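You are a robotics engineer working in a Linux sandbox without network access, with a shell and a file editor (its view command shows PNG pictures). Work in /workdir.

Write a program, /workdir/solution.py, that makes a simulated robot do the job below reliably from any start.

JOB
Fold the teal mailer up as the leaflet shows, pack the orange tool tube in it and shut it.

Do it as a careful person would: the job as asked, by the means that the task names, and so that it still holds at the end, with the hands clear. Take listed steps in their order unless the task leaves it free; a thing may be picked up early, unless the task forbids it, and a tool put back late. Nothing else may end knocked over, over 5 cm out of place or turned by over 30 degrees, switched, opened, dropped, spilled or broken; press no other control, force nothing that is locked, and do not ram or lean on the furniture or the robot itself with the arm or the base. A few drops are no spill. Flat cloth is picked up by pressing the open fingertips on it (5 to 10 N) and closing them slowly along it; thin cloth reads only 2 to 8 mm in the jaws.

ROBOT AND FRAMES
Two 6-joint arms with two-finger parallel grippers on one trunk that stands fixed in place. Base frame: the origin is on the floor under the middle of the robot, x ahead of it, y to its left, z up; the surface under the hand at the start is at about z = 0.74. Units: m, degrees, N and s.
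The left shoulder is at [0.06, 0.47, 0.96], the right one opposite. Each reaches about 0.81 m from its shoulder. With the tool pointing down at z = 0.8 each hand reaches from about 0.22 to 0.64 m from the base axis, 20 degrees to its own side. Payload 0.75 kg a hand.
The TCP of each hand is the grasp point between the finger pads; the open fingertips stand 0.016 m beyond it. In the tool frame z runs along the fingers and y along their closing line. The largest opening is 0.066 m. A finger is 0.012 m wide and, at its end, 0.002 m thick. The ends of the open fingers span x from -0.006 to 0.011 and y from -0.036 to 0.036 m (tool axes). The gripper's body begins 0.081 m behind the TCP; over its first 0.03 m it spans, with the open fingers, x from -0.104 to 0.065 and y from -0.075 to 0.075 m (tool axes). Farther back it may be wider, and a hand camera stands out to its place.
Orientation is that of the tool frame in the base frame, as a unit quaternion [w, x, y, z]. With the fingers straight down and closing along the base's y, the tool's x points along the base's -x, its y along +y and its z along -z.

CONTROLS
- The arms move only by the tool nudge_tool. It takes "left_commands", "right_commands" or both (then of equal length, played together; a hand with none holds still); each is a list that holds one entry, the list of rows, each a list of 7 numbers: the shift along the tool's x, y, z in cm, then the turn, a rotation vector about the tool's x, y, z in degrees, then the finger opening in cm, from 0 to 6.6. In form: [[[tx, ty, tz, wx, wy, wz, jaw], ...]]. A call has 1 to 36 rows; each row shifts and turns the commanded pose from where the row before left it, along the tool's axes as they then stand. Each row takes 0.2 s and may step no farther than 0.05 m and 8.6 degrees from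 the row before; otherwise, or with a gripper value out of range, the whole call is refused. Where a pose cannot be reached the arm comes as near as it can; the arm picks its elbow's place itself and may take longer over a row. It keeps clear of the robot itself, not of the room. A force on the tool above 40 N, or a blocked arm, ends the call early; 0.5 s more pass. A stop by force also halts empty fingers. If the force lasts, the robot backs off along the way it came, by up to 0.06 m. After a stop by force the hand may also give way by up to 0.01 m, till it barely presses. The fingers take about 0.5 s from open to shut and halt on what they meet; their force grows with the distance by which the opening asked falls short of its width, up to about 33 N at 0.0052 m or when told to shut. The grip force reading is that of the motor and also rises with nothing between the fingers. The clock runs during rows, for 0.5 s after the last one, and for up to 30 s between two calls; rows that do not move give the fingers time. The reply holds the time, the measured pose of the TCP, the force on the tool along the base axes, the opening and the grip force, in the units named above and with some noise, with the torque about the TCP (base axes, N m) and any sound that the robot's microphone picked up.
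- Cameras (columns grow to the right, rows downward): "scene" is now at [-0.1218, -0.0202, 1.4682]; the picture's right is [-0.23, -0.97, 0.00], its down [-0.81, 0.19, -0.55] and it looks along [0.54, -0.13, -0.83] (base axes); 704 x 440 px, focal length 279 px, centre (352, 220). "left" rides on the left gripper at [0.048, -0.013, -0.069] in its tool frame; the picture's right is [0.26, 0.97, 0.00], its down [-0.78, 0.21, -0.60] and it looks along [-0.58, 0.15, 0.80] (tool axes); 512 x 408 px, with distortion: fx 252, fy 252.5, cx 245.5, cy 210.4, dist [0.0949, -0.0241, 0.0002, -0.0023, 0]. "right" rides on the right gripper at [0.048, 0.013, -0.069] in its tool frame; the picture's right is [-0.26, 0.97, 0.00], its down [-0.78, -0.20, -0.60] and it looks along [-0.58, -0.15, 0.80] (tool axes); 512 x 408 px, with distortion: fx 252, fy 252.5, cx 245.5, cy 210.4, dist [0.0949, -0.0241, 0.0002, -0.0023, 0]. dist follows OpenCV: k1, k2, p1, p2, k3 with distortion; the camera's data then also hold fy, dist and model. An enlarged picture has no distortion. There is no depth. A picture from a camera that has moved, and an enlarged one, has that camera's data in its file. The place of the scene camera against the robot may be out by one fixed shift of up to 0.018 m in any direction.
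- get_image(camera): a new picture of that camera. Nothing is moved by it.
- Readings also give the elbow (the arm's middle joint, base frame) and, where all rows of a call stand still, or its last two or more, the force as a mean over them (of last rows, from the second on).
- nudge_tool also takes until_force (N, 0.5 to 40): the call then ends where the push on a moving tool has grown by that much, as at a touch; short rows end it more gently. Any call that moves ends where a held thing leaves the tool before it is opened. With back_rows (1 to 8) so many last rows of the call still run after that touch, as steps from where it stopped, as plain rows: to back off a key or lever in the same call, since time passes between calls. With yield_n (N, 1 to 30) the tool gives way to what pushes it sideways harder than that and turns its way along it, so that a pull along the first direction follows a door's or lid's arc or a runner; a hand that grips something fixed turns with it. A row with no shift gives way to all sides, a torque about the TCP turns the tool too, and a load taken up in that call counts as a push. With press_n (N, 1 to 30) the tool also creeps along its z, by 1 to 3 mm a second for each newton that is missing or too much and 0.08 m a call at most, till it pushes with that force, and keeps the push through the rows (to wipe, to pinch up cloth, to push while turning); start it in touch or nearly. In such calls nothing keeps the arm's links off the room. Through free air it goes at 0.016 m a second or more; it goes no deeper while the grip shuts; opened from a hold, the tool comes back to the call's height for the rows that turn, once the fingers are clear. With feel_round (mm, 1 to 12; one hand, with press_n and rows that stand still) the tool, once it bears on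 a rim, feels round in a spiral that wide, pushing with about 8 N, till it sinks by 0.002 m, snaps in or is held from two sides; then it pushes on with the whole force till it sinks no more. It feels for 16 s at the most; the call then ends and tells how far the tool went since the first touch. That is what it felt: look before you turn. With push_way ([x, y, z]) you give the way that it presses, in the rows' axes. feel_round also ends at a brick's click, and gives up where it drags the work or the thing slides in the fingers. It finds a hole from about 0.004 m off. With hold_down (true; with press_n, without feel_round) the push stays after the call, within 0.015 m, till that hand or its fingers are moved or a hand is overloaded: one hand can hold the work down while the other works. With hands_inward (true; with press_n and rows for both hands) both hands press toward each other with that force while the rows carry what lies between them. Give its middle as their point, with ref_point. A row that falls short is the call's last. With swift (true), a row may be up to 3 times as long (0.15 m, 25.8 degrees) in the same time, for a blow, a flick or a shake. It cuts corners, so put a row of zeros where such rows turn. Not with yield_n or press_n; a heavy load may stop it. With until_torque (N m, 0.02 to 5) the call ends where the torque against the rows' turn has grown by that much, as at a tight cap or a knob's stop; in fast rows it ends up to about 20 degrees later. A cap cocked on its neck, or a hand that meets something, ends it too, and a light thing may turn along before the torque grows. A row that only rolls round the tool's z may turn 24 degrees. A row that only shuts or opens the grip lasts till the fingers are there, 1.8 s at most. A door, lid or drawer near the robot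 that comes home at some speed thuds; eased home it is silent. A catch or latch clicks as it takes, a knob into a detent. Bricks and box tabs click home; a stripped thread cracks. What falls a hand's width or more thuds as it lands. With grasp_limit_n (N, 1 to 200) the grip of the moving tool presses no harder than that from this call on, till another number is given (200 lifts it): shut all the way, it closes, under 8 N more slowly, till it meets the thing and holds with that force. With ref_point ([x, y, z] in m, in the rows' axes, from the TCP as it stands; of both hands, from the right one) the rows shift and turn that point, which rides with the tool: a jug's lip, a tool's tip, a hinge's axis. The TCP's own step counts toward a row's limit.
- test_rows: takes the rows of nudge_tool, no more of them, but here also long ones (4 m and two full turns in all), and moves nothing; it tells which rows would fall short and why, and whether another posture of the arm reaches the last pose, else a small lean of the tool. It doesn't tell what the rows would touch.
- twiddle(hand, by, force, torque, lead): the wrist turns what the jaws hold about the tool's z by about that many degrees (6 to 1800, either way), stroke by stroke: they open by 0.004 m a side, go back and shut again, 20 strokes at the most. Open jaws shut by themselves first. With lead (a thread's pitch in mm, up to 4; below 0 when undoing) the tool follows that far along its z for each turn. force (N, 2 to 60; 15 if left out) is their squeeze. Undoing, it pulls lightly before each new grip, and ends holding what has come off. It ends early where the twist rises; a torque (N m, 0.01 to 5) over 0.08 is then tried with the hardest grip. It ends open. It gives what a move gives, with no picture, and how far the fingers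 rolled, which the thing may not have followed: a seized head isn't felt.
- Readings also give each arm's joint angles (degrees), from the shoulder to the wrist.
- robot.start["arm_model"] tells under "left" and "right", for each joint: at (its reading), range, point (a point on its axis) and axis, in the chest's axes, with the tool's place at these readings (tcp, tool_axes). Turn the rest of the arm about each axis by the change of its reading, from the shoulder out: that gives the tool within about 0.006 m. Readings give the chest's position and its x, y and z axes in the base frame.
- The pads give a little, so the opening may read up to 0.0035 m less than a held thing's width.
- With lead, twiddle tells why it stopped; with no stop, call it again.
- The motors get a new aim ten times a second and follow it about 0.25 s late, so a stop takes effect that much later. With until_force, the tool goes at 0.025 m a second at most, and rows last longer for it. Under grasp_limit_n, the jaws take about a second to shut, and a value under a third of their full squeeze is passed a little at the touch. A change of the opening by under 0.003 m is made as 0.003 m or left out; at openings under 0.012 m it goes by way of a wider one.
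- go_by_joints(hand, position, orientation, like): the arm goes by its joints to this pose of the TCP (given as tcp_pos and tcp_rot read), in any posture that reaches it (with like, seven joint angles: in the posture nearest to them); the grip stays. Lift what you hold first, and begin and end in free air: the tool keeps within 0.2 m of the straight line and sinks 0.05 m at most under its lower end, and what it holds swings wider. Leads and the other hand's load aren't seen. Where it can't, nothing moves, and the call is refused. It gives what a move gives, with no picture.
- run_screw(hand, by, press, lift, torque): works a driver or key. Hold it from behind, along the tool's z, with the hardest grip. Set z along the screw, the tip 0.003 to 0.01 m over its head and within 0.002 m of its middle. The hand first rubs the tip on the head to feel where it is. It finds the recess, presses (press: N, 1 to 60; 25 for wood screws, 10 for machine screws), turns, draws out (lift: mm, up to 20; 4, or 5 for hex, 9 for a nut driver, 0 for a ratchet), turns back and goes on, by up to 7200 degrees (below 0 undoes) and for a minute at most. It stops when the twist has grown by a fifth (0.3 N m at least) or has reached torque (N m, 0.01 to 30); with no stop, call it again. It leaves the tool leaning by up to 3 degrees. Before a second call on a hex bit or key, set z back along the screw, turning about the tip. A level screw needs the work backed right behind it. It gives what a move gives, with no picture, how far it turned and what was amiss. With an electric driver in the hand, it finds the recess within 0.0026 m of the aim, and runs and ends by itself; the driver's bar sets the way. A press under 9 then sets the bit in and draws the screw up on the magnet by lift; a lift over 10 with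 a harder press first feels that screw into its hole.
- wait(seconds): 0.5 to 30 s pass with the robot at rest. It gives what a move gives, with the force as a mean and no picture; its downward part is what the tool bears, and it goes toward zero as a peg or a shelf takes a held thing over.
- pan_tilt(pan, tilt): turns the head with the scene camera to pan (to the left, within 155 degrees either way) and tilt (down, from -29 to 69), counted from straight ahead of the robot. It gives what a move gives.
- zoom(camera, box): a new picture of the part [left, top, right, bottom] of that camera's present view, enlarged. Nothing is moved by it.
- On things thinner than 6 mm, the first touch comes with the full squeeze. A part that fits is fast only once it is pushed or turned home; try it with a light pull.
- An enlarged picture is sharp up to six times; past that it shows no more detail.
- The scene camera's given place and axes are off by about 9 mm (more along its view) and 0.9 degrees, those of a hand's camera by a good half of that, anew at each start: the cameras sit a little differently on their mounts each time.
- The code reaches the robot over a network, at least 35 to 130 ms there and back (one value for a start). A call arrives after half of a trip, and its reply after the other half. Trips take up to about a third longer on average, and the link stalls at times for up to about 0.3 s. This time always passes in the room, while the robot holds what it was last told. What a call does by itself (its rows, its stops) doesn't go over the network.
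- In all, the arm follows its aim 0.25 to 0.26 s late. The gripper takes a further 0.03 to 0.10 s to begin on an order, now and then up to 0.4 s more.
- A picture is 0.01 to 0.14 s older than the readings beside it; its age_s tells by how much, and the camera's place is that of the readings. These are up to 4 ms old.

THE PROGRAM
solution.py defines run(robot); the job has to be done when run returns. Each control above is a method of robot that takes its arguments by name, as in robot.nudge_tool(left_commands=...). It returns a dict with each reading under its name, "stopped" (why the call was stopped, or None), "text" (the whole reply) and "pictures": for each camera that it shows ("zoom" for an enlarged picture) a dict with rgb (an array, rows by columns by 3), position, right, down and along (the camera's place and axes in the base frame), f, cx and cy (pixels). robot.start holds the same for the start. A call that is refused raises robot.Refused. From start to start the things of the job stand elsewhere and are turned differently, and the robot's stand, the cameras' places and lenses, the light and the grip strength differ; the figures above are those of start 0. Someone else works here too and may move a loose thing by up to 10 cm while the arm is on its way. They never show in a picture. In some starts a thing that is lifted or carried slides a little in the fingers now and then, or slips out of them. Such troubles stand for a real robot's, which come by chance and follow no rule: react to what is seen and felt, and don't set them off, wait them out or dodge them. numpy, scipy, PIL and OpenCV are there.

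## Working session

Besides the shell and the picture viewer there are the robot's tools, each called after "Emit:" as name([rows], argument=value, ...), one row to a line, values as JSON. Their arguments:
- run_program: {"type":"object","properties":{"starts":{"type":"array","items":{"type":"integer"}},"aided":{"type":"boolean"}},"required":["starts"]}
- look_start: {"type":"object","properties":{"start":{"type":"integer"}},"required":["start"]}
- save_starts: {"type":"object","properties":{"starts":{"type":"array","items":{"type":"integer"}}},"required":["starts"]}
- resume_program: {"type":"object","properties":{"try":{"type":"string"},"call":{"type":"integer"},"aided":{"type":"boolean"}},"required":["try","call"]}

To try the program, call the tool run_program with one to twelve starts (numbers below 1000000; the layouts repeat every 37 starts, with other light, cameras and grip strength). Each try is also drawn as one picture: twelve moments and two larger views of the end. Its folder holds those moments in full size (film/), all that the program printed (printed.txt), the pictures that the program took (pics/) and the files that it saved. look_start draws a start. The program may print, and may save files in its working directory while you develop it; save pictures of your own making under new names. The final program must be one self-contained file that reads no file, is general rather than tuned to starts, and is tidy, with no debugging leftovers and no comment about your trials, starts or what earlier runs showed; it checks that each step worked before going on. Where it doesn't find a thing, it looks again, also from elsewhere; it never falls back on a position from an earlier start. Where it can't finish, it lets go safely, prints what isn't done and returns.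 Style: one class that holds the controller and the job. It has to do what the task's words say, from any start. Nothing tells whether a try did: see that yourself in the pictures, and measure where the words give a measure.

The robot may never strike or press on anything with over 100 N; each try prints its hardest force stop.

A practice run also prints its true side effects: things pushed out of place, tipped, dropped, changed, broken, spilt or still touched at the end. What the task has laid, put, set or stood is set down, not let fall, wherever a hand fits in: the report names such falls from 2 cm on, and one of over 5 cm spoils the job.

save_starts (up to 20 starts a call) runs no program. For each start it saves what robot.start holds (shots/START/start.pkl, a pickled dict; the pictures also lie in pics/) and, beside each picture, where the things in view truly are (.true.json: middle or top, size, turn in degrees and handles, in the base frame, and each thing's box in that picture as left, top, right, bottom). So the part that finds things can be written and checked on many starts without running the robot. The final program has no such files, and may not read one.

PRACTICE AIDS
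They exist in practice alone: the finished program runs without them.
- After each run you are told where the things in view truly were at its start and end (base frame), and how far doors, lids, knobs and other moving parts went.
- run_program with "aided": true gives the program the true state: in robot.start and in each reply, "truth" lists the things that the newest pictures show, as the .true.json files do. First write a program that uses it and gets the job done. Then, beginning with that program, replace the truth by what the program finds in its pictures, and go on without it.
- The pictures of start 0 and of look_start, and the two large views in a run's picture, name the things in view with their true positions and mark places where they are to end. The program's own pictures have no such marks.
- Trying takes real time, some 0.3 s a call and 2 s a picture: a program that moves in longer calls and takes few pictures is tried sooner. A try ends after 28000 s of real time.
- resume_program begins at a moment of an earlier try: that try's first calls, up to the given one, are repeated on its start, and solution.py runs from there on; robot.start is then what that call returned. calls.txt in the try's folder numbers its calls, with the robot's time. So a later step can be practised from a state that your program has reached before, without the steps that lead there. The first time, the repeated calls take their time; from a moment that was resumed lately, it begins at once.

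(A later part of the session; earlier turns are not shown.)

```bash
cd /workdir && ls && wc -l ctl.py see.py ops.py job.py && diff ops_v13.py ops.py; diff see_v13.py see.py
```

```text
__pycache__
a.txt
b.txt
build.py
c.txt
cal.pkl
cal2.pkl
cal3.pkl
cal4.pkl
cam18.pkl
cand.pkl
clr.py
core.py
ctl.py
ctl_v10.py
ctl_v12.py
ctl_v13.py
ctl_v2.py
ctl_v3.py
ctl_v5.py
ctl_v6.py
dev.py
dry.py
dry2.py
dry3.py
dry4.py
dv.py
ed.py
endv.py
final.py
final_v10.py
final_v11.py
final_v12.py
final_v13.py
flat.png
harness.py
harness_v1.py
hl.sh
job.py
job_v10.py
job_v13.py
job_v4.py
job_v5.py
job_v6.py
kin.py
last.sh
lg.sh
lit.py
m.png
m1.py
m2.png
m2.py
mock.py
mont.py
o.txt
ops.py
ops_v1.py
ops_v10.py
ops_v12.py
ops_v13.py
ops_v2.py
ops_v3.py
ops_v4.py
ops_v5.py
ops_v6.py
ops_v7.py
ops_v8.py
ops_v9.py
pics
plot.py
pr.py
pv.py
runs
see.py
see_v10.py
see_v11.py
see_v12.py
see_v13.py
see_v3.py
see_v5.py
see_v6.py
shots
sides.py
sl.sh
solution.py
st.sh
start0
stub.py
t1.py
t10.py
t11.py
t12.py
t13.py
t2.py
t20.py
t21.py
t22.py
t23.py
t24.py
t25.py
t26.py
t3.py
t4.py
t5.py
t6.py
t69.py
t7.py
t70.py
t71.py
t72.py
t73.py
t74.py
t75.py
t8.py
t80.py
t9.py
t90.py
t91.py
t92.py
t93.py
t94.py
tds.pkl
tds.py
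tds2.pkl
tev.py
tev_new.pkl
tev_old.pkl
tneg.py
ttr.py
tvw.py
twide.py
v1.py
v10.py
v11.py
v12.py
v13.py
v14.py
v15.py
v2.py
v3.py
v4.py
v5.py
v6.py
v7.py
v8.py
v9.py
views.pkl
vis.py
ws.py
  312 ctl.py
  521 see.py
  603 ops.py
  125 job.py
 1561 total
169c169
<         self.hold('right', *(((-16, 10, 3), (0, 0, -168), 21) if end == 'back' else ((14, 22, 3), (40, 4, -3))))
---
>         self.hold('right', *(((-16, 10, 3), (0, 0, -168)) if end == 'back' else ((14, 22, 3), (40, 4, -3))), 21)
567,569c567,570
<         self.follow(hand, [self.wedge(hand, *a) for a in (
<             (3, 50, 1, 0, 14, 40), (6, 66, 2, 0, 12, 40), (8, 84, 4, 0, 10, 38), (8, 100, 4, 0, 5),
<             (12, 108, 4), (22, 108, 4), (33, 108, 4), (44, 110, 4))], rounds=0)
---
>         for step in self.TILT:
>             self.follow(hand, [self.wedge(hand, *step)], rounds=0)
>             if self.true_tip(hand)[0][2] - self.goal[hand][0][2] > 0.013:
>                 raise RuntimeError('a finger has landed on top of the lid')
571a573,575
>     TILT = ((3, 50, 1, 0, 20, 40), (6, 66, 2, 0, 22, 40), (8, 84, 4, 0, 23, 38), (8, 100, 4, 0, 17), (10, 106, 4, 0, 8),
>             (13, 108, 4), (22, 108, 4), (33, 108, 4), (44, 110, 4))
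> 
575c579
<         arc = np.linspace(max(lid - 20, 0), 54, 4)
---
>         arc = np.linspace(max(lid - 20, -9), 54, 4)
104,105c104,106
<     grey = cv2.morphologyEx(((high - low < 0.2 * high + 5) & (high < 150)).astype('u1'), cv2.MORPH_OPEN, np.ones((5, 5)))
<     return dict(picture, tint=tint, teal=np.clip((tint / (high + 10) - 0.2) / 0.15, 0, 1), grey=grey.astype('f4'))
---
>     grey = (high - low < 0.2 * high + 5) & (high < 150) & (2 * green - red - blue < 0.1 * high + 10)      # not the dull green bench
>     return dict(picture, tint=tint, teal=np.clip((tint / (high + 10) - 0.2) / 0.15, 0, 1),
>                 grey=cv2.morphologyEx(grey.astype('f4'), cv2.MORPH_OPEN, np.ones((5, 5))))
```

```bash
cd /workdir && cat job.py && cat build.py
```

```text
from ops import *


class Job(Ops):
    def __init__(self, robot):
        self.robot, self.reply = robot, robot.start
        self.fault = dict(left=np.zeros(18), right=np.zeros(18), scene=np.zeros(6))
        self.sights, self.places, self.wide, self.pan = [], [], None, None
        self.jaw = {h: self.width(h) for h in SIDE}
        self.sent, self.goal, self.push, self.drift, self.trim = {}, {}, {}, {}, {}
        self.origin, self.axes, self.angles = np.array([0.3, 0, TABLE]), np.eye(3), dict(FLAT)
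        self.end = 1      # -1 mirrors the waypoints from the back of the mailer to its front
        self.tube = self.gap = self.foot = self.wood = self.parking = None
        self.calibrated = self.packed = False
        self.overfold = dict(back=149, front=150)      # how far each end wall is pressed over
        self.stands = dict(back=0, front=0)            # the most upright that it has stood by itself
        self.doubted = np.zeros(3)                     # where the tube last seemed to have left its place
        self.holder = None                             # the hand that holds the mailer down
        self.clicks, self.tabs, self.tries = 0, Counter(), Counter()
        self.resync()

    # ------------------------------------------------------------- the job

    def survey(self):
        for hand in SIDE:
            self.jump(hand, self.home(hand, REST))
        self.find_blank(range(-180, 180, 5))
        self.calibrate((WIDE_VIEWS, UPRIGHT))
        self.study_bench()
        self.parking = np.array([0.49, min(self.gap + 0.24, 0.41), TABLE])

    def refine(self):
        self.calibrate((WIDE_VIEWS + CLOSE_VIEWS, UPRIGHT), (FLIPPED_VIEWS, -UPRIGHT))
        self.calibrated = True

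    def lane(self, edge, least):
        """The y nearest the middle at which a finger prying at this edge keeps off the gap in the bench."""
        return min((y for y in np.arange(least, 0.1, 0.002) if not -0.016 < self.gap - y - edge < 0.025), key=abs)

    def placing(self, x, y, slack=1):
        """The step that slides the mailer to this place, or None if it lies there."""
        if (np.abs(self.misplaced(x, y)) > slack * np.array([10, 6, 3])).any():
            return 'slide the mailer', lambda: self.slide(x, y), ()

    def next_step(self):
        """What to do next, going by the last look: its name, its action and the creases that it may move."""
        angles = self.angles
        if not self.packed:
            self.tube = self.seek('tube', self.find_tube)
            u, v, _ = 1000 * (self.tube[0] - self.origin) @ self.axes
            if all(map(self.rolled, SIDE)) and abs(u) < 60 and abs(v) < 90:
                front = u - 14 - 65 * abs(self.tube[1][:, 0] @ self.axes[:, 0])
                if (abs(v) > 5.5 or front < -47) and self.tries['centre the tube'] < 3:
                    return 'centre the tube', self.centre_tube, ()
                self.packed = True
            elif np.linalg.norm(self.tube[0] - self.parking) > 0.03:
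                return 'put the tube aside', self.park_tube, ()
        for end, x in (('back', np.clip(self.foot - 0.285, 0.28, 0.345)), ('front', 0.42)):
            self.stands[end] = max(self.stands[end], angles[end + ' wall'])
            if self.stands[end] < (83 if end == 'back' else 85):
                return (self.placing(x, self.lane(0.144, -0.03)) or (not self.calibrated and ('measure the arms', self.refine, ()))
                        or (f'raise the {end} wall', lambda: self.fold_wall(end), (end + ' wall', f'left {end} ear', f'right {end} ear')))
        home = 0.385, self.lane(0.2065, max(self.gap - 0.27, 0))
        for hand, end in product(SIDE, ENDS):
            wall, ear = end + ' wall', f'{hand} {end} ear'
            if angles[ear] < 80 and angles[hand + ' outer'] < 25:
                name = f'ease the {wall} for the {ear}'
                if not 70 < angles[wall] < 89.5 and self.tries[name] < 4:
                    to = 95 if angles[wall] < 84 else 78 - 12 * self.tries[name]
                    return self.placing(*home, 1.5) or (name, lambda: self.nudge_wall(end, to), (wall,))
                return self.placing(*home, 1.5) or (f'fold the {ear}', lambda: self.fold_ear(hand, end), (ear,))
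        for hand in SIDE:
            if self.rolled(hand) and self.tabs[hand] < 2 and self.tries[f'latch the {hand} side'] < 3:
                return self.placing(*home, 3) or (f'latch the {hand} side', lambda: self.fold_side(hand), (hand,))
            if not self.rolled(hand):
                name, tried = f'bring the back wall upright for the {hand} side', self.tries[f'fold the {hand} side']
                if step := self.placing(*home, 3 if tried else 1.3 if hand == 'left' else 2):
                    return step
                if angles['back wall'] < (84 if tried else 85.5) and self.tries[name] < min(2 + tried, 5):
                    return name, lambda: self.nudge_wall('back', 94), ('back wall',)
                return f'fold the {hand} side', lambda: self.fold_side(hand), (hand,)
        for hand in SIDE:
            if angles[hand + ' wing'] < 85 and angles['lid'] < 20:
                return self.placing(*home, 2.5) or (f'fold the {hand} wing', lambda: self.fold_wing(hand), (hand + ' wing', hand))
        if not self.packed:
            return self.placing(*home, 2.5) or ('pack the tube', self.pack_tube, ())
        if angles['lid'] < 88:
            return self.placing(*home, 2.5) or ('shut the lid', self.shut_lid, ('lid',))

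    def work(self):
        while step := self.next_step():
            name, act, creases = step
            self.tries[name] += 1
            self.note('STEP ' + name)
            if self.tries[name] > (24 if name == 'slide the mailer' else 7):
                raise RuntimeError(f'it is not possible to {name}')
            try:
                act()
            except (RuntimeError, self.robot.Refused) as trouble:
                print(f'While trying to {name}: {trouble}')
                self.back_off()
            self.end = 1
            self.look(*creases)
            self.note('DONE')

    def undone(self):
        """The parts of the job that are still open, going by the last look."""
        angles = self.angles
        done = {'raising the end walls': min(self.stands.values()) >= 83,
                'folding the ears in': all(self.rolled(h) or angles[f'{h} {end} ear'] >= 80 for h, end in product(SIDE, ENDS)),
                'folding the side walls': all(map(self.rolled, SIDE)),
                'folding the wings': all(angles[h + ' wing'] >= 85 for h in SIDE),
                'packing the tube': self.packed, 'shutting the lid': angles['lid'] >= 88}
        return [part for part in done if not done[part]]


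def run(robot):
    job = Job(robot)
    try:
        job.survey()
        job.work()
        print('The mailer is folded, packed and shut.')
    except (RuntimeError, robot.Refused) as trouble:
        print(f'Giving up: {trouble}. Not done: {", ".join(job.undone())}.')
        job.back_off()
"""merge ctl/see/ops/job into the one-class file final.py"""
import re,ast,sys
HEAD='''"""Fold the teal mailer, pack the orange tube in it and shut it.

The arms are first measured against the flat blank. From then on a model of the card's panels is fitted to a new picture
after every step, and the next step is chosen from what that shows. Each crease is bent so far past its angle that it
springs back to it.
"""
from collections import Counter
from itertools import product

import cv2
import numpy as np
from scipy.ndimage import map_coordinates
from scipy.optimize import least_squares
from scipy.spatial.transform import Rotation
'''
def parts(f):
    s=open(f).read(); s=re.sub(r'^(from|import) .*\n','',s,flags=re.M)
    top,_,rest=re.split(r'^(class \w+.*:)\n',s,flags=re.M); body,_,tail=rest.partition('\n\ndef run(')
    return top.strip('\n'),body.strip('\n'),tail
(ct,cb,_),(st,sb,_),(ot,ob,_),(jt,jb,tail)=map(parts,('ctl.py','see.py','ops.py','job.py'))
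cb=cb.replace('    DROOP = 1\n\n','').replace('self.DROOP * ','')
init,_,job=jb.partition('\n\n    # ---'); job='    # ---'+job
s=HEAD+'\n'+ct+'\n\n\n'+st+'\n'+ot+'\n\n\nclass Job:\n    """The two arms, the cameras, and the steps of the job."""\n\n'+'\n\n'.join((init,cb,sb,ob,job))+'\n\n\ndef run('+tail
s=re.sub(r'^ *self\.(note|seen)\(.*\n','',s,flags=re.M)
ast.parse(s); open('final.py','w').write(s); print(len(s.split('\n')),'lines; longest',max(map(len,s.split('\n'))))
```

```bash
cd /workdir && cat ops.py
```

```text
from see import *

ENDS = {'back': 1, 'front': -1}
BENDS = 16, 8, -90      # a wrist that is nearly straight has to spin for small moves, so ways that keep it bent come first
LEANINGS = (90, 20, 90), (110, 32, 90), (90, 8, 90), (130, 40, 110), (55, 30, 90)      # of a hand that slides the mailer
FLOOR_HOLD = (-12, 30, 3), (125, 22, 75)      # place and lean of a hand in the box that leaves the far side to the other one


class Ops(Eyes):
    # --------------------------------------------------- holding and sliding

    def approach(self, ways, **options):
        """Bring hands near the mailer, and make sure that it is still where it was."""
        self.reach(ways, **options)
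        self.check_place(8, 4)

    def check_place(self, mm, degrees):
        origin, axes = self.origin, self.axes
        self.look()
        if 1000 * np.linalg.norm(self.origin - origin) > mm or abs(heading_of(axes.T @ self.axes)) > degrees:
            raise RuntimeError('the mailer has been moved')

    def slant(self):
        """How far to the front a hand goes for each mm up, so as to pass a standing lid that leans over the box."""
        return 0.3 * (self.angles['back wall'] > 60)

    def hold_down(self, spots, force):
        """Set closed fingertips on the card and press from the height at which they touch it; gives those heights."""
        def way(hand, up, push=0):
            spot, R = spots[hand]
            return self.at(hand, spot + up * Z - self.end * self.slant() * max(up - 6, 0) * X, R, 0, -push * Z)

        self.approach({h: [way(h, 87), way(h, 60)] for h in spots})
        self.move({h: [way(h, 11)] for h in spots}, 100, 1)
        self.move({h: [way(h, 5.5 * abs(spots[h][1][2, 0]), 7)] for h in spots}, 30, 2)
        heights = {h: np.clip(self.where(h)[2] - spots[h][0][2] - 1, -3, 4) for h in spots}
        self.move({h: [way(h, heights[h], force)] for h in spots}, hold=1)
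        return heights

    def hold(self, hand, spot, leaning, force=15):
        self.hold_down({hand: (spot, lean(*leaning))}, force)
        self.holder = hand
        self.look()

    def let_go(self, *hands):
        self.move({h: [self.rise(h, 1), self.rise(h, 10)] for h in hands}, 40)
        self.holder = None
        self.leave(*hands, way=Z - self.slant() * self.axes[:, 0])

    def back_off(self):
        """Open the jaws a little and draw each hand back along its fingers, then home; the one that holds goes last."""
        for hand, attempt in product(sorted(SIDE, key=lambda h: h == self.holder), range(5)):
            self.relax(hand)
            tip, R, q = self.goal[hand]
            if np.linalg.norm(tip - self.home(hand, q)[0]) < 0.04:
                continue
            jaw = min(self.width(hand) + 16, 66) if self.width(hand) > self.jaw[hand] + 1 else self.jaw[hand]
            ways = {hand: [(tip + 0.002 * Z, R, jaw, 0 * Z), (tip + 0.01 * Z - 0.06 * R[:, 2], R, jaw, 0 * Z)]}
            if self.holder == OTHER[hand]:
                ways[self.holder] = [(*self.stay(self.holder)[:3], -8 * Z)]
            try:
                if attempt == 0 and self.jaw[hand] == 0 and self.width(hand) > 22:      # the tube is set down first
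                    self.move({hand: [(np.r_[tip[:2], TABLE + 0.014], R, 0, 0 * Z)]}, 40, until_force=20)
                elif attempt < 4:
                    self.move(ways, 50, grasp_limit_n=200)
                    self.leave(hand, up=60)
                else:
                    self.jump(hand, self.home(hand, REST))
            except (RuntimeError, self.robot.Refused) as trouble:
                print(f'While backing off: {trouble}')
        self.holder = None

    def holds(self, hand):
        """The places and leans at which a hand may press on the mailer as it is folded now, the best first."""
        if self.rolled(hand):
            return product([(-15, 90, 57)], ((105, 25, 90), *LEANINGS))
        if self.angles[hand + ' outer'] > 15:
            return [FLOOR_HOLD]
        if self.angles['back wall'] > 15:
            return product([(0, 170, 3), (35, 170, 3), (-35, 170, 3)], LEANINGS)
        return product([*((u, 115, 3) for u in (0, 40, -40, 80, -80)), (170, 100, 3), (170, 60, 3)], LEANINGS)

    def pick_hold(self, hand, holds, poses):
        """The first of these places and leans from which the hand can drag the mailer through these poses, or None."""
        for bend, (place, leaning) in product(BENDS, holds):
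            way = [self.at(hand, place + up * Z, lean(*leaning), pose=pose)
                   for pose, up in ((poses[0], 85), *product(poses, [0]), (poses[-1], 80))]
            nearest = min(tip[0] - 0.1 * R[0, 2] - np.abs(R[0, :2]) @ [0.022, 0.077] for tip, R, *_ in way)
            if nearest > 0.206 and self.within_reach(hand, way, bend):      # the gripper's rail stays off the robot's deck
                return place, lean(*leaning)

    def plan_slide(self, x, y):
        """Holds and poses for a slide to this place: all of the way, else a part of it, else a part with one hand."""
        start, heading = self.origin, heading_of(self.axes)
        early = np.sign(start[0] - x)      # turn it where it is farthest from the leaflet
        poses = [(start + (k + early * k * (1 - k)) * ([x, y, TABLE] - start), turn(Z, (1 - k) * heading))
                 for k in np.linspace(0, 1, 7)]
        for count in (7, 4, 2):
            spots = {h: self.pick_hold(h, self.holds(h), poses[:count]) for h in SIDE}
            if all(spots.values()):
                return spots, poses[:count]
        poses = [(place, self.axes) for place, _ in poses[:3]]
        for hand in sorted(SIDE, key=lambda h: SIDE[h] * (y - start[1])):
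            if spot := self.pick_hold(hand, [*product([(20, 0, 3)], LEANINGS), *self.holds(hand)], poses):
                return {hand: spot}, poses
        raise RuntimeError('the mailer is out of reach')

    def slide(self, x, y):
        """Drag the mailer toward this place and square to the robot, with a hand on each side."""
        spots, poses = self.plan_slide(x, y)
        heights = self.hold_down(spots, 8)
        press = lambda h, pose: self.at(h, spots[h][0] + heights[h] * Z, spots[h][1], 0, -8 * Z, pose=pose)
        self.move({h: [press(h, pose) for pose in poses[1:]] for h in spots}, 50, 2)
        self.origin, self.axes = poses[-1]
        lead = np.zeros(3)      # the arms are soft, so they have to aim beyond the place
        for _ in range(4 * (len(poses) == 7)):
            self.look()
            miss = self.misplaced(x, y)
            if (np.abs(miss) < [3, 2.5, 1]).all():
                break
            lead = np.clip(lead - miss, -16, 16)
            pose = poses[-1][0] + [*lead[:2] / 1000, 0], turn(Z, lead[2])
            self.move({h: [press(h, pose)] for h in spots}, 30, 2)
        self.move({h: [(np.r_[self.true_tip(h)[0][:2], self.goal[h][0][2]], *self.stay(h)[1:])] for h in spots})
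        self.let_go(*spots)

    def drag(self, dx, *hands):
        """Shift the mailer ahead with the holds that these hands have on it."""
        before = self.true_tip(self.holder)[0]
        light = {h: (*self.stay(h)[1:3], -9 * Z * (h == self.holder)) for h in hands}      # a finger that presses hard digs in
        self.move({h: [(self.goal[h][0] + k * dx * X, *light[h]) for k in (0, 1)] for h in hands}, 50, 2, trim=0)
        self.origin = self.origin + (self.true_tip(self.holder)[0] - before) * [1, 1, 0]
        self.note('dragged', *self.where('left'), self.width('left'), shot=1)

    def misplaced(self, x, y):
        return np.r_[1000 * (self.origin[:2] - [x, y]), heading_of(self.axes)]

    def pry(self, hand, hinge, length, top, R, near=UPRIGHT):
        """Push the lower finger against a flat panel's outer edge and carry that edge up by friction."""
        finger = np.sign(R[1, 1])

        def spot(r, z, inward=0, down=0):
            return self.at(hand, (hinge[0], hinge[1] + r, z), R, 66, (0, -inward, -down), finger)

        self.reach({hand: [spot(length + 10, 80), spot(length + 9, 10)]}, near=near)
        self.move({hand: [spot(length + 7, 2), spot(length + 6, -2, 0, 3)]}, 30, 2)
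        z = self.where(hand, finger)[2]
        self.move({hand: [spot(length - 1.5, z - 0.8, 4, 1), spot(length - 1.5, z - 0.8, 9)]}, 20, 2)
        give, r = self.where(hand, finger)[1] - hinge[1] - length, length - 1.5      # the whole mailer gives a little
        self.note('pry', z, give, shot=1)
        arc = [(a, np.interp(a, [20, 50], [9, 3])) for a in (4, 9, 14, 20, *np.linspace(28, top, 4))]
        self.move({hand: [spot(give + r * cos(a) + 1.5 * sin(a), z + 1.5 + r * sin(a) - 1.5 * cos(a), f * cos(a), f * sin(a))
                          for a, f in arc]}, 30, 5)
        self.note('pried', shot=1)
        self.move({hand: [spot((r + 12) * cos(top), (r + 12) * sin(top)), spot(length + 15, 25)]}, 80)

    # ------------------------------------------------------ the end walls

    def fork(self, hand, wall, r, v, behind, jaw=66, push=(0, 0, 0), lag=0):
        """The outer fingertip behind the wall at that angle, the hand reaching in from the side."""
        rise, swing = (np.interp(wall, (0, 20, 45, 75, 115, 140), row) for row in (
            (34, 28, 10, 0, 0, -5), (0, 3, 22, 30, 31, 32)))
        F = turn(-Y, wall)
        R = turn(-Y, wall - lag) @ turn(X, rise) @ turn(Z, -swing) @ lean(90, 90)
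        return self.at(hand, np.array([56.5, 0, 1.5]) + F @ [r, v, -behind], R, jaw, F @ push, finger=1)

    def fold_wall(self, end):
        self.end = ENDS[end]
        self.hold('right', *(((-16, 10, 3), (0, 0, -168)) if end == 'back' else ((14, 22, 3), (40, 4, -3))), 21)
        self.raise_wall('left', end + ' wall', f'left {end} ear')
        if end == 'back':      # the lid is off the table now, so there is room to come away from the robot's deck
            self.drag(0.375 - self.origin[0], *SIDE)
        self.tip_wall('left')
        self.press_wall('right', end + ' wall', self.overfold[end])
        self.overfold[end] += 4      # in case that it has to be done again

    def raise_wall(self, hand, wall, ear):
        """Pry the ear up, lift the wall by it, then get a finger behind the wall itself and grip it."""
        way = lambda a, v, behind=2, r=42, jaw=66: self.fork(hand, a, r, v, behind, jaw, lag=min(a / 4, 5, 16 - a / 3))
        first = np.clip(self.angles[wall] - 8 + 1.1 * min(self.angles[ear], 0), 9, 55)
        if self.angles[wall] > 15:
            self.reach({hand: [way(first, 200, -50, 90), way(first, 165)]}, near=-UPRIGHT)
        else:
            if self.angles[ear] < 9.5:
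                self.pry(hand, (78, 90.5), 53.5, 36, lean(90, 15))
                self.leave(hand, up=30)
                self.look(ear)
                if self.angles[ear] < 9.5:
                    raise RuntimeError(f'the {ear} did not come up')
            self.reach({hand: [way(0, 200, -60, 38), way(0, 165, -14, 38)]}, near=-UPRIGHT)
            self.move({hand: [way(0, 145, -5, 38), way(0, 120, -2, 38), way(0, 89, -1, 38)]}, 50, 1)
            self.note('under', *self.where(hand, 1), shot=1)
            self.move({hand: [way(a, 88, r=38) for a in (10, 20, 30, 42)]}, 25, 3)
            self.note('up', *self.where(hand, 1), shot=1)
            self.move({hand: [way(20, 92)]}, 30)
        self.move({hand: [way(first, 96), way(first, 76)]}, 30, 1)
        self.note('in', *self.where(hand, 1), shot=1)
        arc = ((25, 76), (40, 76, 2, 42, 55), (55, 76, 2, 43, 32), (62, 76, 2, 43, 12))
        self.follow(hand, [way(*a) for a in arc if a[0] > first], rounds=2)
        self.note('arc', *self.where(hand, 1), shot=1)
        self.move({hand: [way(62, 76, 3, 43, 0)]}, hold=3, trim=0)
        self.note('grip', *self.where(hand), self.width(hand), shot=1)
        if self.width(hand) < 1:
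            raise RuntimeError(f'the {wall} is not in the jaws')

    def on_wall(self, hand):
        """How far the fingertips are from the end wall's crease, and at what angle."""
        u, _, z = self.where(hand) - [56.5, 0, 1.5]
        return np.hypot(u, z), np.degrees(np.arctan2(z, u))

    def tip_wall(self, hand):
        """Lead the gripped wall past the upright; the push toward its crease keeps the floor on the table."""
        def way(a, r=43):
            down, lag, drive = (np.interp(a, (55, 80, 100, 140), row) for row in ((2, 18, 20, 10), (-5, -8, -4, 8), (1, 4, 6, 10)))
            return self.fork(hand, a, r, 77, 1.5, 0, (-down, 0, drive), lag)

        holder = OTHER[hand]
        self.move({hand: [way(70), way(82)]}, 20, 1, 20)
        self.move({holder: [self.rise(holder, 1), self.rise(holder, 10)]}, 40)
        self.holder = None
        tip, R, _ = self.goal[holder]
        self.move({holder: [(tip + self.axes @ step, R, 0, 0 * Z) for step in ([-0.02, 0, 0.07], [-0.03, 0.18 * SIDE[holder], 0.1])]})
        self.leave(holder, up=10)
        self.note('alone', *self.where(hand), shot=1)
        r = np.clip(self.on_wall(hand)[0], 35, 43)
        self.move({hand: [way(a, r) for a in (95, 108, 122, 135)]}, 20, 1, 20)
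        self.note('tipped', *self.where(hand), self.width(hand))

    def press_wall(self, hand, wall, most):
        """Take the tipped wall over from the other hand and press it so far that it springs back to upright."""
        def way(a, force=0, gap=0, r=43, ahead=0):
            return self.at(hand, np.array([56.5, 0, 1.5]) + turn(-Y, a) @ [r, v, -2 - gap], R, 0, (-ahead, 0, -force), pose=pose)

        def reached():      # the card's middle lies 5.8 mm under the fingertips' middle
            self.angles.update(unbent)
            self.check_place(25, 12)
            r, angle = self.on_wall(hand)
            self.angles[wall] = angle + np.degrees(5.8 / r)
            return self.angles[wall]

        other, R, dwell = OTHER[hand], lean(65, 20), 0
        unbent = {name: angle for name, angle in self.angles.items() if 'wall' not in name}
        v, force = (22, 9) if wall == 'front wall' else (-10, 13)      # the front wall has a notch in its middle
        if self.width(other) < 1:
            raise RuntimeError(f'the {wall} has slipped from the jaws')
        self.angles[wall] = 130
        self.look()
        pose, gripped = (self.origin, self.axes), np.clip(self.on_wall(other)[0], 33, 45)
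        self.reach({hand: [self.at(hand, (50, 170, 150), R), self.at(hand, (45, v, 80), R), way(133, 0, 14)]})
        self.move({hand: [way(134), way(139, 12, ahead=5)]}, 30)
        self.note('both', *self.where(hand), shot=1)
        # From a steep wall the mailer would shoot away under one finger, so the other hand follows with a light grip.
        follower, self.angles[wall] = self.fork(other, 145, gripped, 77, 1.5, 0, (-6, 0, 0), 16), 142
        for push in (16, 21, 25):
            self.move({hand: [way(146, push, ahead=5)], other: [follower]}, 10, 3, grasp_limit_n=10)
            angle = reached()
            self.note('deep', angle, *self.where(hand), self.width(other), shot=1)
            if angle > 141.5:
                break
< truncated lines 260-351 >
        self.tabs[hand] += self.clicks - clicks
        self.let_go(OTHER[hand])

    def raise_side(self, hand):
        """Pry the flap's end up, reach under it and stand the outer wall up."""
        flat = lambda v, z: self.at(hand, (-10, v, z), self.astride(57, 0), 66, finger=-1)

        def way(a, tilt, gap=0, r=42):
            p = np.array([-10, 93.5, 1.5]) + turn(X, a) @ [0, r, -2.5 - gap]
            return self.at(hand, p, self.astride(tilt, 0), 66, finger=-1)

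        self.pry(hand, (0, 150), 56.5, 55, self.astride(15, 0), -UPRIGHT)
        self.move({hand: [flat(235, 40)]}, 80)
        self.look(hand)
        if self.angles[hand + ' top'] + self.angles[hand + ' inner'] + 2 * self.angles[hand + ' outer'] < 5:
            raise RuntimeError(f'the {hand} flap did not come up')
        self.move({hand: [flat(222, 6)]}, 80)
        self.move({hand: [flat(205, 3), flat(190, 4), flat(170, 10), flat(150, 14), flat(135, 14)]}, 40, 1)
        self.note('under', *self.where(hand, -1), shot=1)
        self.move({hand: [way(45, 50), way(65, 44), way(84, 36)]}, 40, 5)
        self.note('up', *self.where(hand, -1), shot=1)
        self.move({hand: [way(60, 40), way(40, 44), way(40, 44, 6), way(40, 50, 18, 125)]}, 80)
        self.note('free', shot=1)

    def roll_side(self, hand):
        """Roll the flap over the ears and down inside them."""
        way = lambda *a, **k: self.roller(hand, *a, **k)
        self.move({hand: [way(25, 16, 0, (0, 0), s=75, tilt=60, jaw=50), way(31, 16, 0, (0, 0), s=40, tilt=64, jaw=50)]}, 80)
        for a in ((58, 28, 0, (-2, 0)), (74, 48, 0, (-3, -1))):
            self.move({hand: [way(*a, s=40, tilt=64, jaw=52)]}, 40, 1, 20)
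            self.note('roll', *a[:2], *self.where(hand, 1), shot=a[0] > 60)
        for a in ((85, 75, 44, (-5, -2)), (87, 110, 38, (-5, -4)), (87, 140, 25, (-5, -4)), (88, 158, 17, (-4, -1))):
            self.move({hand: [way(*a)]}, 30, 1, 20)
            self.note('roll', *a[:2], *self.where(hand, 1), shot=1)
            if self.miss(hand) > 13:
                raise RuntimeError(f'the {hand} flap has caught on the ears')

    def latch_side(self, hand):
        """Pinch the doubled wall, so that its tabs stand over their slots, then press its top till they click in."""
        def way(z, push=0, jaw=0, u=-26, v=90, tilt=5):
            return self.at(hand, (u, v, z), self.astride(tilt, 11), jaw, push * Z)

        for enough in (9.3, 9.3, 9.8, 10.3, 10.3):
            self.move({hand: [way(20, 1)]}, 30, 3, grasp_limit_n=200)
            width = self.width(hand)
            self.note('pinch', *self.where(hand), width, shot=1)
            if width < enough:
                break
            v = 96 - width / 2      # the tabs rub on the floor; leaning the jaws outward lifts the inner wall off it
            self.move({hand: [way(21, 1, v=v, tilt=np.clip(width + 1, 13, 19))]}, 30, 2, 20)
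            self.note('lean', *self.where(hand), self.width(hand), shot=1)
            self.move({hand: [way(21, 1, v=v)]}, 30, 1, 20, grasp_limit_n=8)
        self.move({hand: [way(18, -6), way(15, -17)]}, 20, 3, grasp_limit_n=10)
        self.note('shear', *self.where(hand), self.width(hand), shot=1)
        self.move({hand: [way(15, -6), way(15, 0, 26)]}, hold=1, grasp_limit_n=200)
        top = lambda z, push=0: way(z, push, 0, -15, 87.5, 8)
        self.move({hand: [way(70, 0, 26), top(68)]}, 80, 1)
        self.note('open', shot=1)
        self.move({hand: [top(57, -4), top(56, -18)]}, 30, 4)
        self.note('seated', *self.where(hand), shot=1)
        self.move({hand: [top(57), top(75)]}, 50)
        self.leave(hand, up=30)

    # ------------------------------------------------------------ the tube

    def take_tube(self, hand, R):
        """Grip the tube across its middle."""
        place = self.tube[0]
        way = lambda back, jaw: (place + 0.011 * Z - back / 1000 * R[:, 2], R, jaw, 0 * Z)
        self.reach({hand: [way(110, 56), way(60, 56)]})
        seen = self.spot_tube(place)
        if seen and np.linalg.norm(seen[0] - place) > 0.012 and np.linalg.norm(self.doubted - place) > 0.006:
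            self.doubted = place      # if it is found here again, the hand has only hidden a part of it
            raise RuntimeError('the tube may have been moved')
        self.move({hand: [way(0, 56)]}, 60, 1)
        self.move({hand: [way(0, 0)]}, hold=4)
        self.note('took', self.width(hand), shot=1)

    def carry(self, hand, way, speed=100):
        for point in way:
            if self.width(hand) < 20:
                raise RuntimeError('the tube is not in the jaws')
            self.move({hand: [point]}, speed, 1)

    def park_tube(self):
        """Carry the tube, just above the bench, out of the blank's way; the right hand passes it on if need be."""
        (place, axes), heading = self.tube, heading_of(self.tube[1])
        leanings = sorted(product(range(0, 56, 5), (0, 8, -8, 15, -15)), key=lambda a: a[0] + 2 * abs(a[1]))
        for hand, goal in (('left', self.parking), ('right', np.array([0.38, 0.02, TABLE]))):
            for bend, (pitch, side), azimuth, swing in product(BENDS, leanings, (heading, heading + 180), (30, 0, 60, -30)):
                R = turn(axes[:, 0], side) @ lean(azimuth, pitch, azimuth + 180 * (pitch > 20))
                point = lambda p, z, part=0: (p + z / 1000 * Z, turn(Z, part * swing * SIDE[hand]) @ R, 0, 0 * Z)
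                way = [point(place, 36), point(np.minimum(place, [0.45, 1, 1]), 36), point(goal, 36, 1), point(goal, 18, 1)]
                if cos(azimuth) < 0.3 and self.within_reach(hand, [point(place - 0.11 * R[:, 2], 11), point(place, 11), *way], bend):
                    self.take_tube(hand, R)
                    self.carry(hand, way)
                    self.carry(hand, [point(goal, 10, 1)], 30)
                    self.tube = goal, axes
                    tip, R, _ = self.goal[hand]
                    self.move({hand: [(tip, R, 45, 0 * Z), (tip, R, 45, 0 * Z), (tip - 0.04 * R[:, 2], R, 45, 0 * Z)]}, 80)
                    return self.leave(hand, up=40)
        raise RuntimeError('the tube is out of reach')

    def in_box(self, u, v, z, jaw=0):
        return self.at('left', (u, v, z), lean(170, 12, -90), jaw)

    def pack_tube(self):
        """Bring the tube over the box, and see how it sits in the jaws before it goes in."""
        R = lean(0, 0, (heading_of(self.tube[1]) + 155) % 180 - 155)
        self.take_tube('left', R)
        self.carry('left', [self.rise('left', 15), self.in_box(-30, 290, 40), self.in_box(-35, 230, 90), self.in_box(-25, 0, 90)])
        tip, turned = self.true_tip('left')
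        self.tube = self.tube[0], turned @ R.T @ self.tube[1]
        seen = self.spot_tube(np.array([*tip[:2], TABLE]), 1000 * (tip[2] - TABLE) - 11, self.tube[1])
        self.look()
        v = np.clip(1000 * (tip - seen[0]) @ self.axes[:, 1], -40, 40) if seen else 0
        self.note('offset', v)
        self.carry('left', [self.in_box(-20, v, 80), self.in_box(-9, v, 35)], 60)
        self.lay_tube(v)

    def centre_tube(self):
        """Shift the tube to the middle of the box, where the lid's wings and its tuck flap pass it."""
        u, v, _ = 1000 * (self.tube[0] - self.origin) @ self.axes
        self.approach({'left': [self.in_box(-40, 170, 130, 38), self.in_box(-30, v, 100, 38)]})
        self.move({'left': [self.in_box(u - 3, v, 65, 38), self.in_box(u, v, 17, 38)]}, 50, 1)
        self.move({'left': [self.in_box(u, v, 17)]}, hold=3)
        self.carry('left', [self.in_box(u, v, 23), self.in_box(-9, 0, 23)], 30)
        self.lay_tube(0, 17)

    def lay_tube(self, v, z=14):
        self.carry('left', [self.in_box(-9, v, z)], 30)
        self.tube = self.origin, self.tube[1]
        self.note('down', *self.where('left'), shot=1)
        self.move({'left': [self.in_box(-9, v, z, 33)]}, hold=2)
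        self.move({'left': [self.in_box(-12, v, 65, 33), self.in_box(-30, 0, 100, 33), self.in_box(-40, 170, 130, 33)]}, 100)
        self.leave('left', up=10)

    # ------------------------------------------------------------- the lid

    def fold_wing(self, hand):
        """With the lid's top in the other hand, sweep the wing forward with one finger and pinch it to the lid."""
        holder, R = OTHER[hand], turn(-Y, 90) @ turn(Z, -15) @ lean(90, 90)
        top = lambda v, z, jaw, push=0, u=57: self.at(holder, (u, v, z), lean(90, 38, 90), jaw, -push * Z)
        way = lambda n, out, jaw, z=122, push=0: self.at(hand, (56.5 - n, 82.5 + out, z), R, jaw, -push * Y, -1)
        self.approach({holder: [top(140, 250, 50), top(20, 232, 50)]})
        self.move({holder: [top(-15, 167, 50)]}, 80)
        self.move({holder: [top(-15, 167, 0)]}, hold=3)
        self.move({holder: [top(-15, 167, 0, 4, 66), top(-15, 166, 0, 9, 70)]}, hold=1)
        if self.width(holder) < 1:
            raise RuntimeError('the lid is not in the jaws')
        self.holder = holder
        self.note('lid held', *self.where(holder), self.width(holder), shot=1)
        self.reach({hand: [way(-18, 120, 0, 160), way(-20, 70, 0, 135)]}, near=-UPRIGHT)
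        for n, out, jaw, push in ((-18, 34, 0, 0), (2, 34, 14, 0), (16, 28, 30, 2), (24, 17, 42, 3), (25, 4, 46, 4),
                                  (22, -10, 44, 5), (15, -20, 36, 5)):
            self.move({hand: [way(n, out, jaw, push=push)]}, 35, 1)
            self.note('wing', shot=n in (24, 15))
        self.move({hand: [way(-5, -24, 0, push=3)]}, hold=3)
        self.note('pinched', self.width(hand), shot=1)
        self.robot.wait(seconds=2)
        self.move({hand: [way(14, -22, 36), way(22, 10, 40, 124), way(20, 70, 40, 140)]}, 60)
        self.leave(hand, up=30)
        self.move({holder: [top(-15, 167, 0), top(-15, 167, 30), top(20, 232, 30), top(140, 250, 30)]}, 80)
        self.holder = None
        self.leave(holder, up=1)

    def shut_lid(self):
        self.hold('right', (-5, 90, 57), (95, 35, 90), 13)
        self.look('lid')
        lid = self.angles['lid']
        if lid < 15 and self.angles['tuck'] < 30:
            self.fold_tuck('left')
            self.tilt_lid('left')
        else:
            self.reach({'left': [self.at('left', (-10, v, 230), lean(90, 25, -90), 50) for v in (150, -10)]})
            if lid < 62:
                self.catch_lid('left', lid)
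        if lid < 62:
            self.lead_lid('left')
        self.press_lid('left')
        self.let_go('right')

    def fold_tuck(self, hand):
        """Bend the tuck flap forward in the jaws; it must stay springy, for its push on the front wall keeps the lid shut."""
        def way(tuck, tool, jaw, push=0, gap=0, r=33):
            p = 109.3 * Z + r * along(tuck) + (2 + gap) * along(tuck - 90)
            return self.at(hand, p + [56.5, 20, 54.7], turn(-Y, tool) @ lean(90, 19, -90), jaw, -push * p / np.linalg.norm(p), 1)

        self.reach({hand: [self.at(hand, (50, 150, 245), lean(90, 19, -90), 40), way(0, 0, 40, gap=18, r=68)]})
        self.move({hand: [way(0, 0, 40, gap=18)]}, 80)
        self.move({hand: [way(0, 0, 0, gap=-1)]}, hold=3)
        self.note('grip', self.width(hand), shot=1)
        if self.width(hand) < 1:
            raise RuntimeError('the tuck flap is not in the jaws')
        self.move({hand: [way(tuck, tool, 0, push) for tuck, tool, push in (
            (15, 20, 3), (40, 45, 8), (70, 65, 10), (90, 72, 12), (105, 76, 14))]}, 30, 8, 20)
        self.note('tuck', shot=1)
        self.move({hand: [way(55, 55, 0), way(50, 50, 24, gap=9), way(50, 50, 24, gap=9, r=70), way(15, 15, 0, r=70)]}, 50)
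        self.note('bent', shot=1)

    def on_lid(self, hand, p, tilt, jaw, push, finger):
        """A fingertip's corner at p from the lid's crease, the tool leaning so far to the front."""
        side = np.interp(tilt, (0, 22), (30, 8))
        return self.at(hand, p + [56.5, -10, 54.7] + 5.3 * sin(side) * along(tilt), turn(-Y, tilt) @ lean(90, side, -90), jaw, push, finger)

    def wedge(self, hand, lid, tuck, push=0, gap=0, spare=0, r=35):
        """One fingertip on the lid and the other on its tuck flap, at these crease angles."""
        tilt = np.clip(lid + tuck / 2 - 90, 0, 28)
        p = 109.3 * along(lid) + r * along(lid + tuck) + (1.5 + gap) * along(lid + tuck - 90)
        jaw = min((p @ along(lid + 90) + 1.5) / cos(lid - tilt) - 1.4 + spare, 66)
        return self.on_lid(hand, p + 0.8 * along(tilt + 90), tilt, jaw, -push * p / np.linalg.norm(p), -1)

    def tilt_lid(self, hand):
        """Get astride the upright lid's top, close its tuck flap and tip the two forward."""
        self.move({hand: [self.wedge(hand, 0, tuck, gap=6, spare=20, r=r) for tuck, r in ((21, 66), (28, 40))]}, 60)
        for step in self.TILT:
            self.follow(hand, [self.wedge(hand, *step)], rounds=0)
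            if self.true_tip(hand)[0][2] - self.goal[hand][0][2] > 0.013:
                raise RuntimeError('a finger has landed on top of the lid')
        self.note('tilted', self.width(hand), shot=1)

    TILT = ((3, 50, 1, 0, 20, 40), (6, 66, 2, 0, 22, 40), (8, 84, 4, 0, 23, 38), (8, 100, 4, 0, 17), (10, 106, 4, 0, 8),
            (13, 108, 4), (22, 108, 4), (33, 108, 4), (44, 110, 4))

    def catch_lid(self, hand, lid):
        """Push a half-shut lid to a known angle with one finger, then close its tuck flap with the other."""
        way = lambda a, up=0: self.on_lid(hand, 95 * along(a) + 2 * along(a - 90) + up * Z, 0, 56, 0 * Z, 1)
        arc = np.linspace(max(lid - 20, -9), 54, 4)
        self.move({hand: [way(arc[0], 45), *map(way, arc)]}, 50, 1)
        self.note('caught', shot=1)
        self.follow(hand, [self.wedge(hand, 54, tuck, 3, r=30) for tuck in (75, 90, 103)], rounds=0)
        self.note('closed', self.width(hand), shot=1)

    def lead_lid(self, hand):
        """Lead lid and tuck flap down together, till the flap's end is inside the front wall."""
        for lid, tuck, r in ((54, 113, 35), (61, 113, 35), (67, 111, 33), (71, 109, 30), (74, 106, 25)):
            way = self.wedge(hand, lid, tuck, 4, r=r)
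            self.follow(hand, [way], rounds=1)
            self.note('shut', lid, tuck, self.width(hand) - way[2], shot=1)
            if self.miss(hand) > 12 or self.width(hand) > way[2] + 10:
                raise RuntimeError('the tuck flap has missed the box')

    def press_lid(self, hand):
        """Lift the front finger off the tuck flap and over the front wall, while the other one pushes the lid home."""
        for a, r, tilt, jaw, force in ((75, 79, 12, 36, 2), (77, 84, 5, 50, 3), (84, 86, 4, 56, 4), (90, 86, 4, 56, 9)):
            way = self.on_lid(hand, r * along(a) + 2 * along(a - 90), tilt, jaw, force * along(a + 90), 1)
            self.move({hand: [way]}, 30, 1 if a < 90 else 10, trim=0.5)
            self.note('shut', a, shot=1)
            if self.true_tip(hand)[0][2] - way[0][2] > 0.014:
                raise RuntimeError('the lid is stuck')
        self.move({hand: [self.rise(hand, 1), self.rise(hand, 50)]}, 40)
        self.leave(hand)
```

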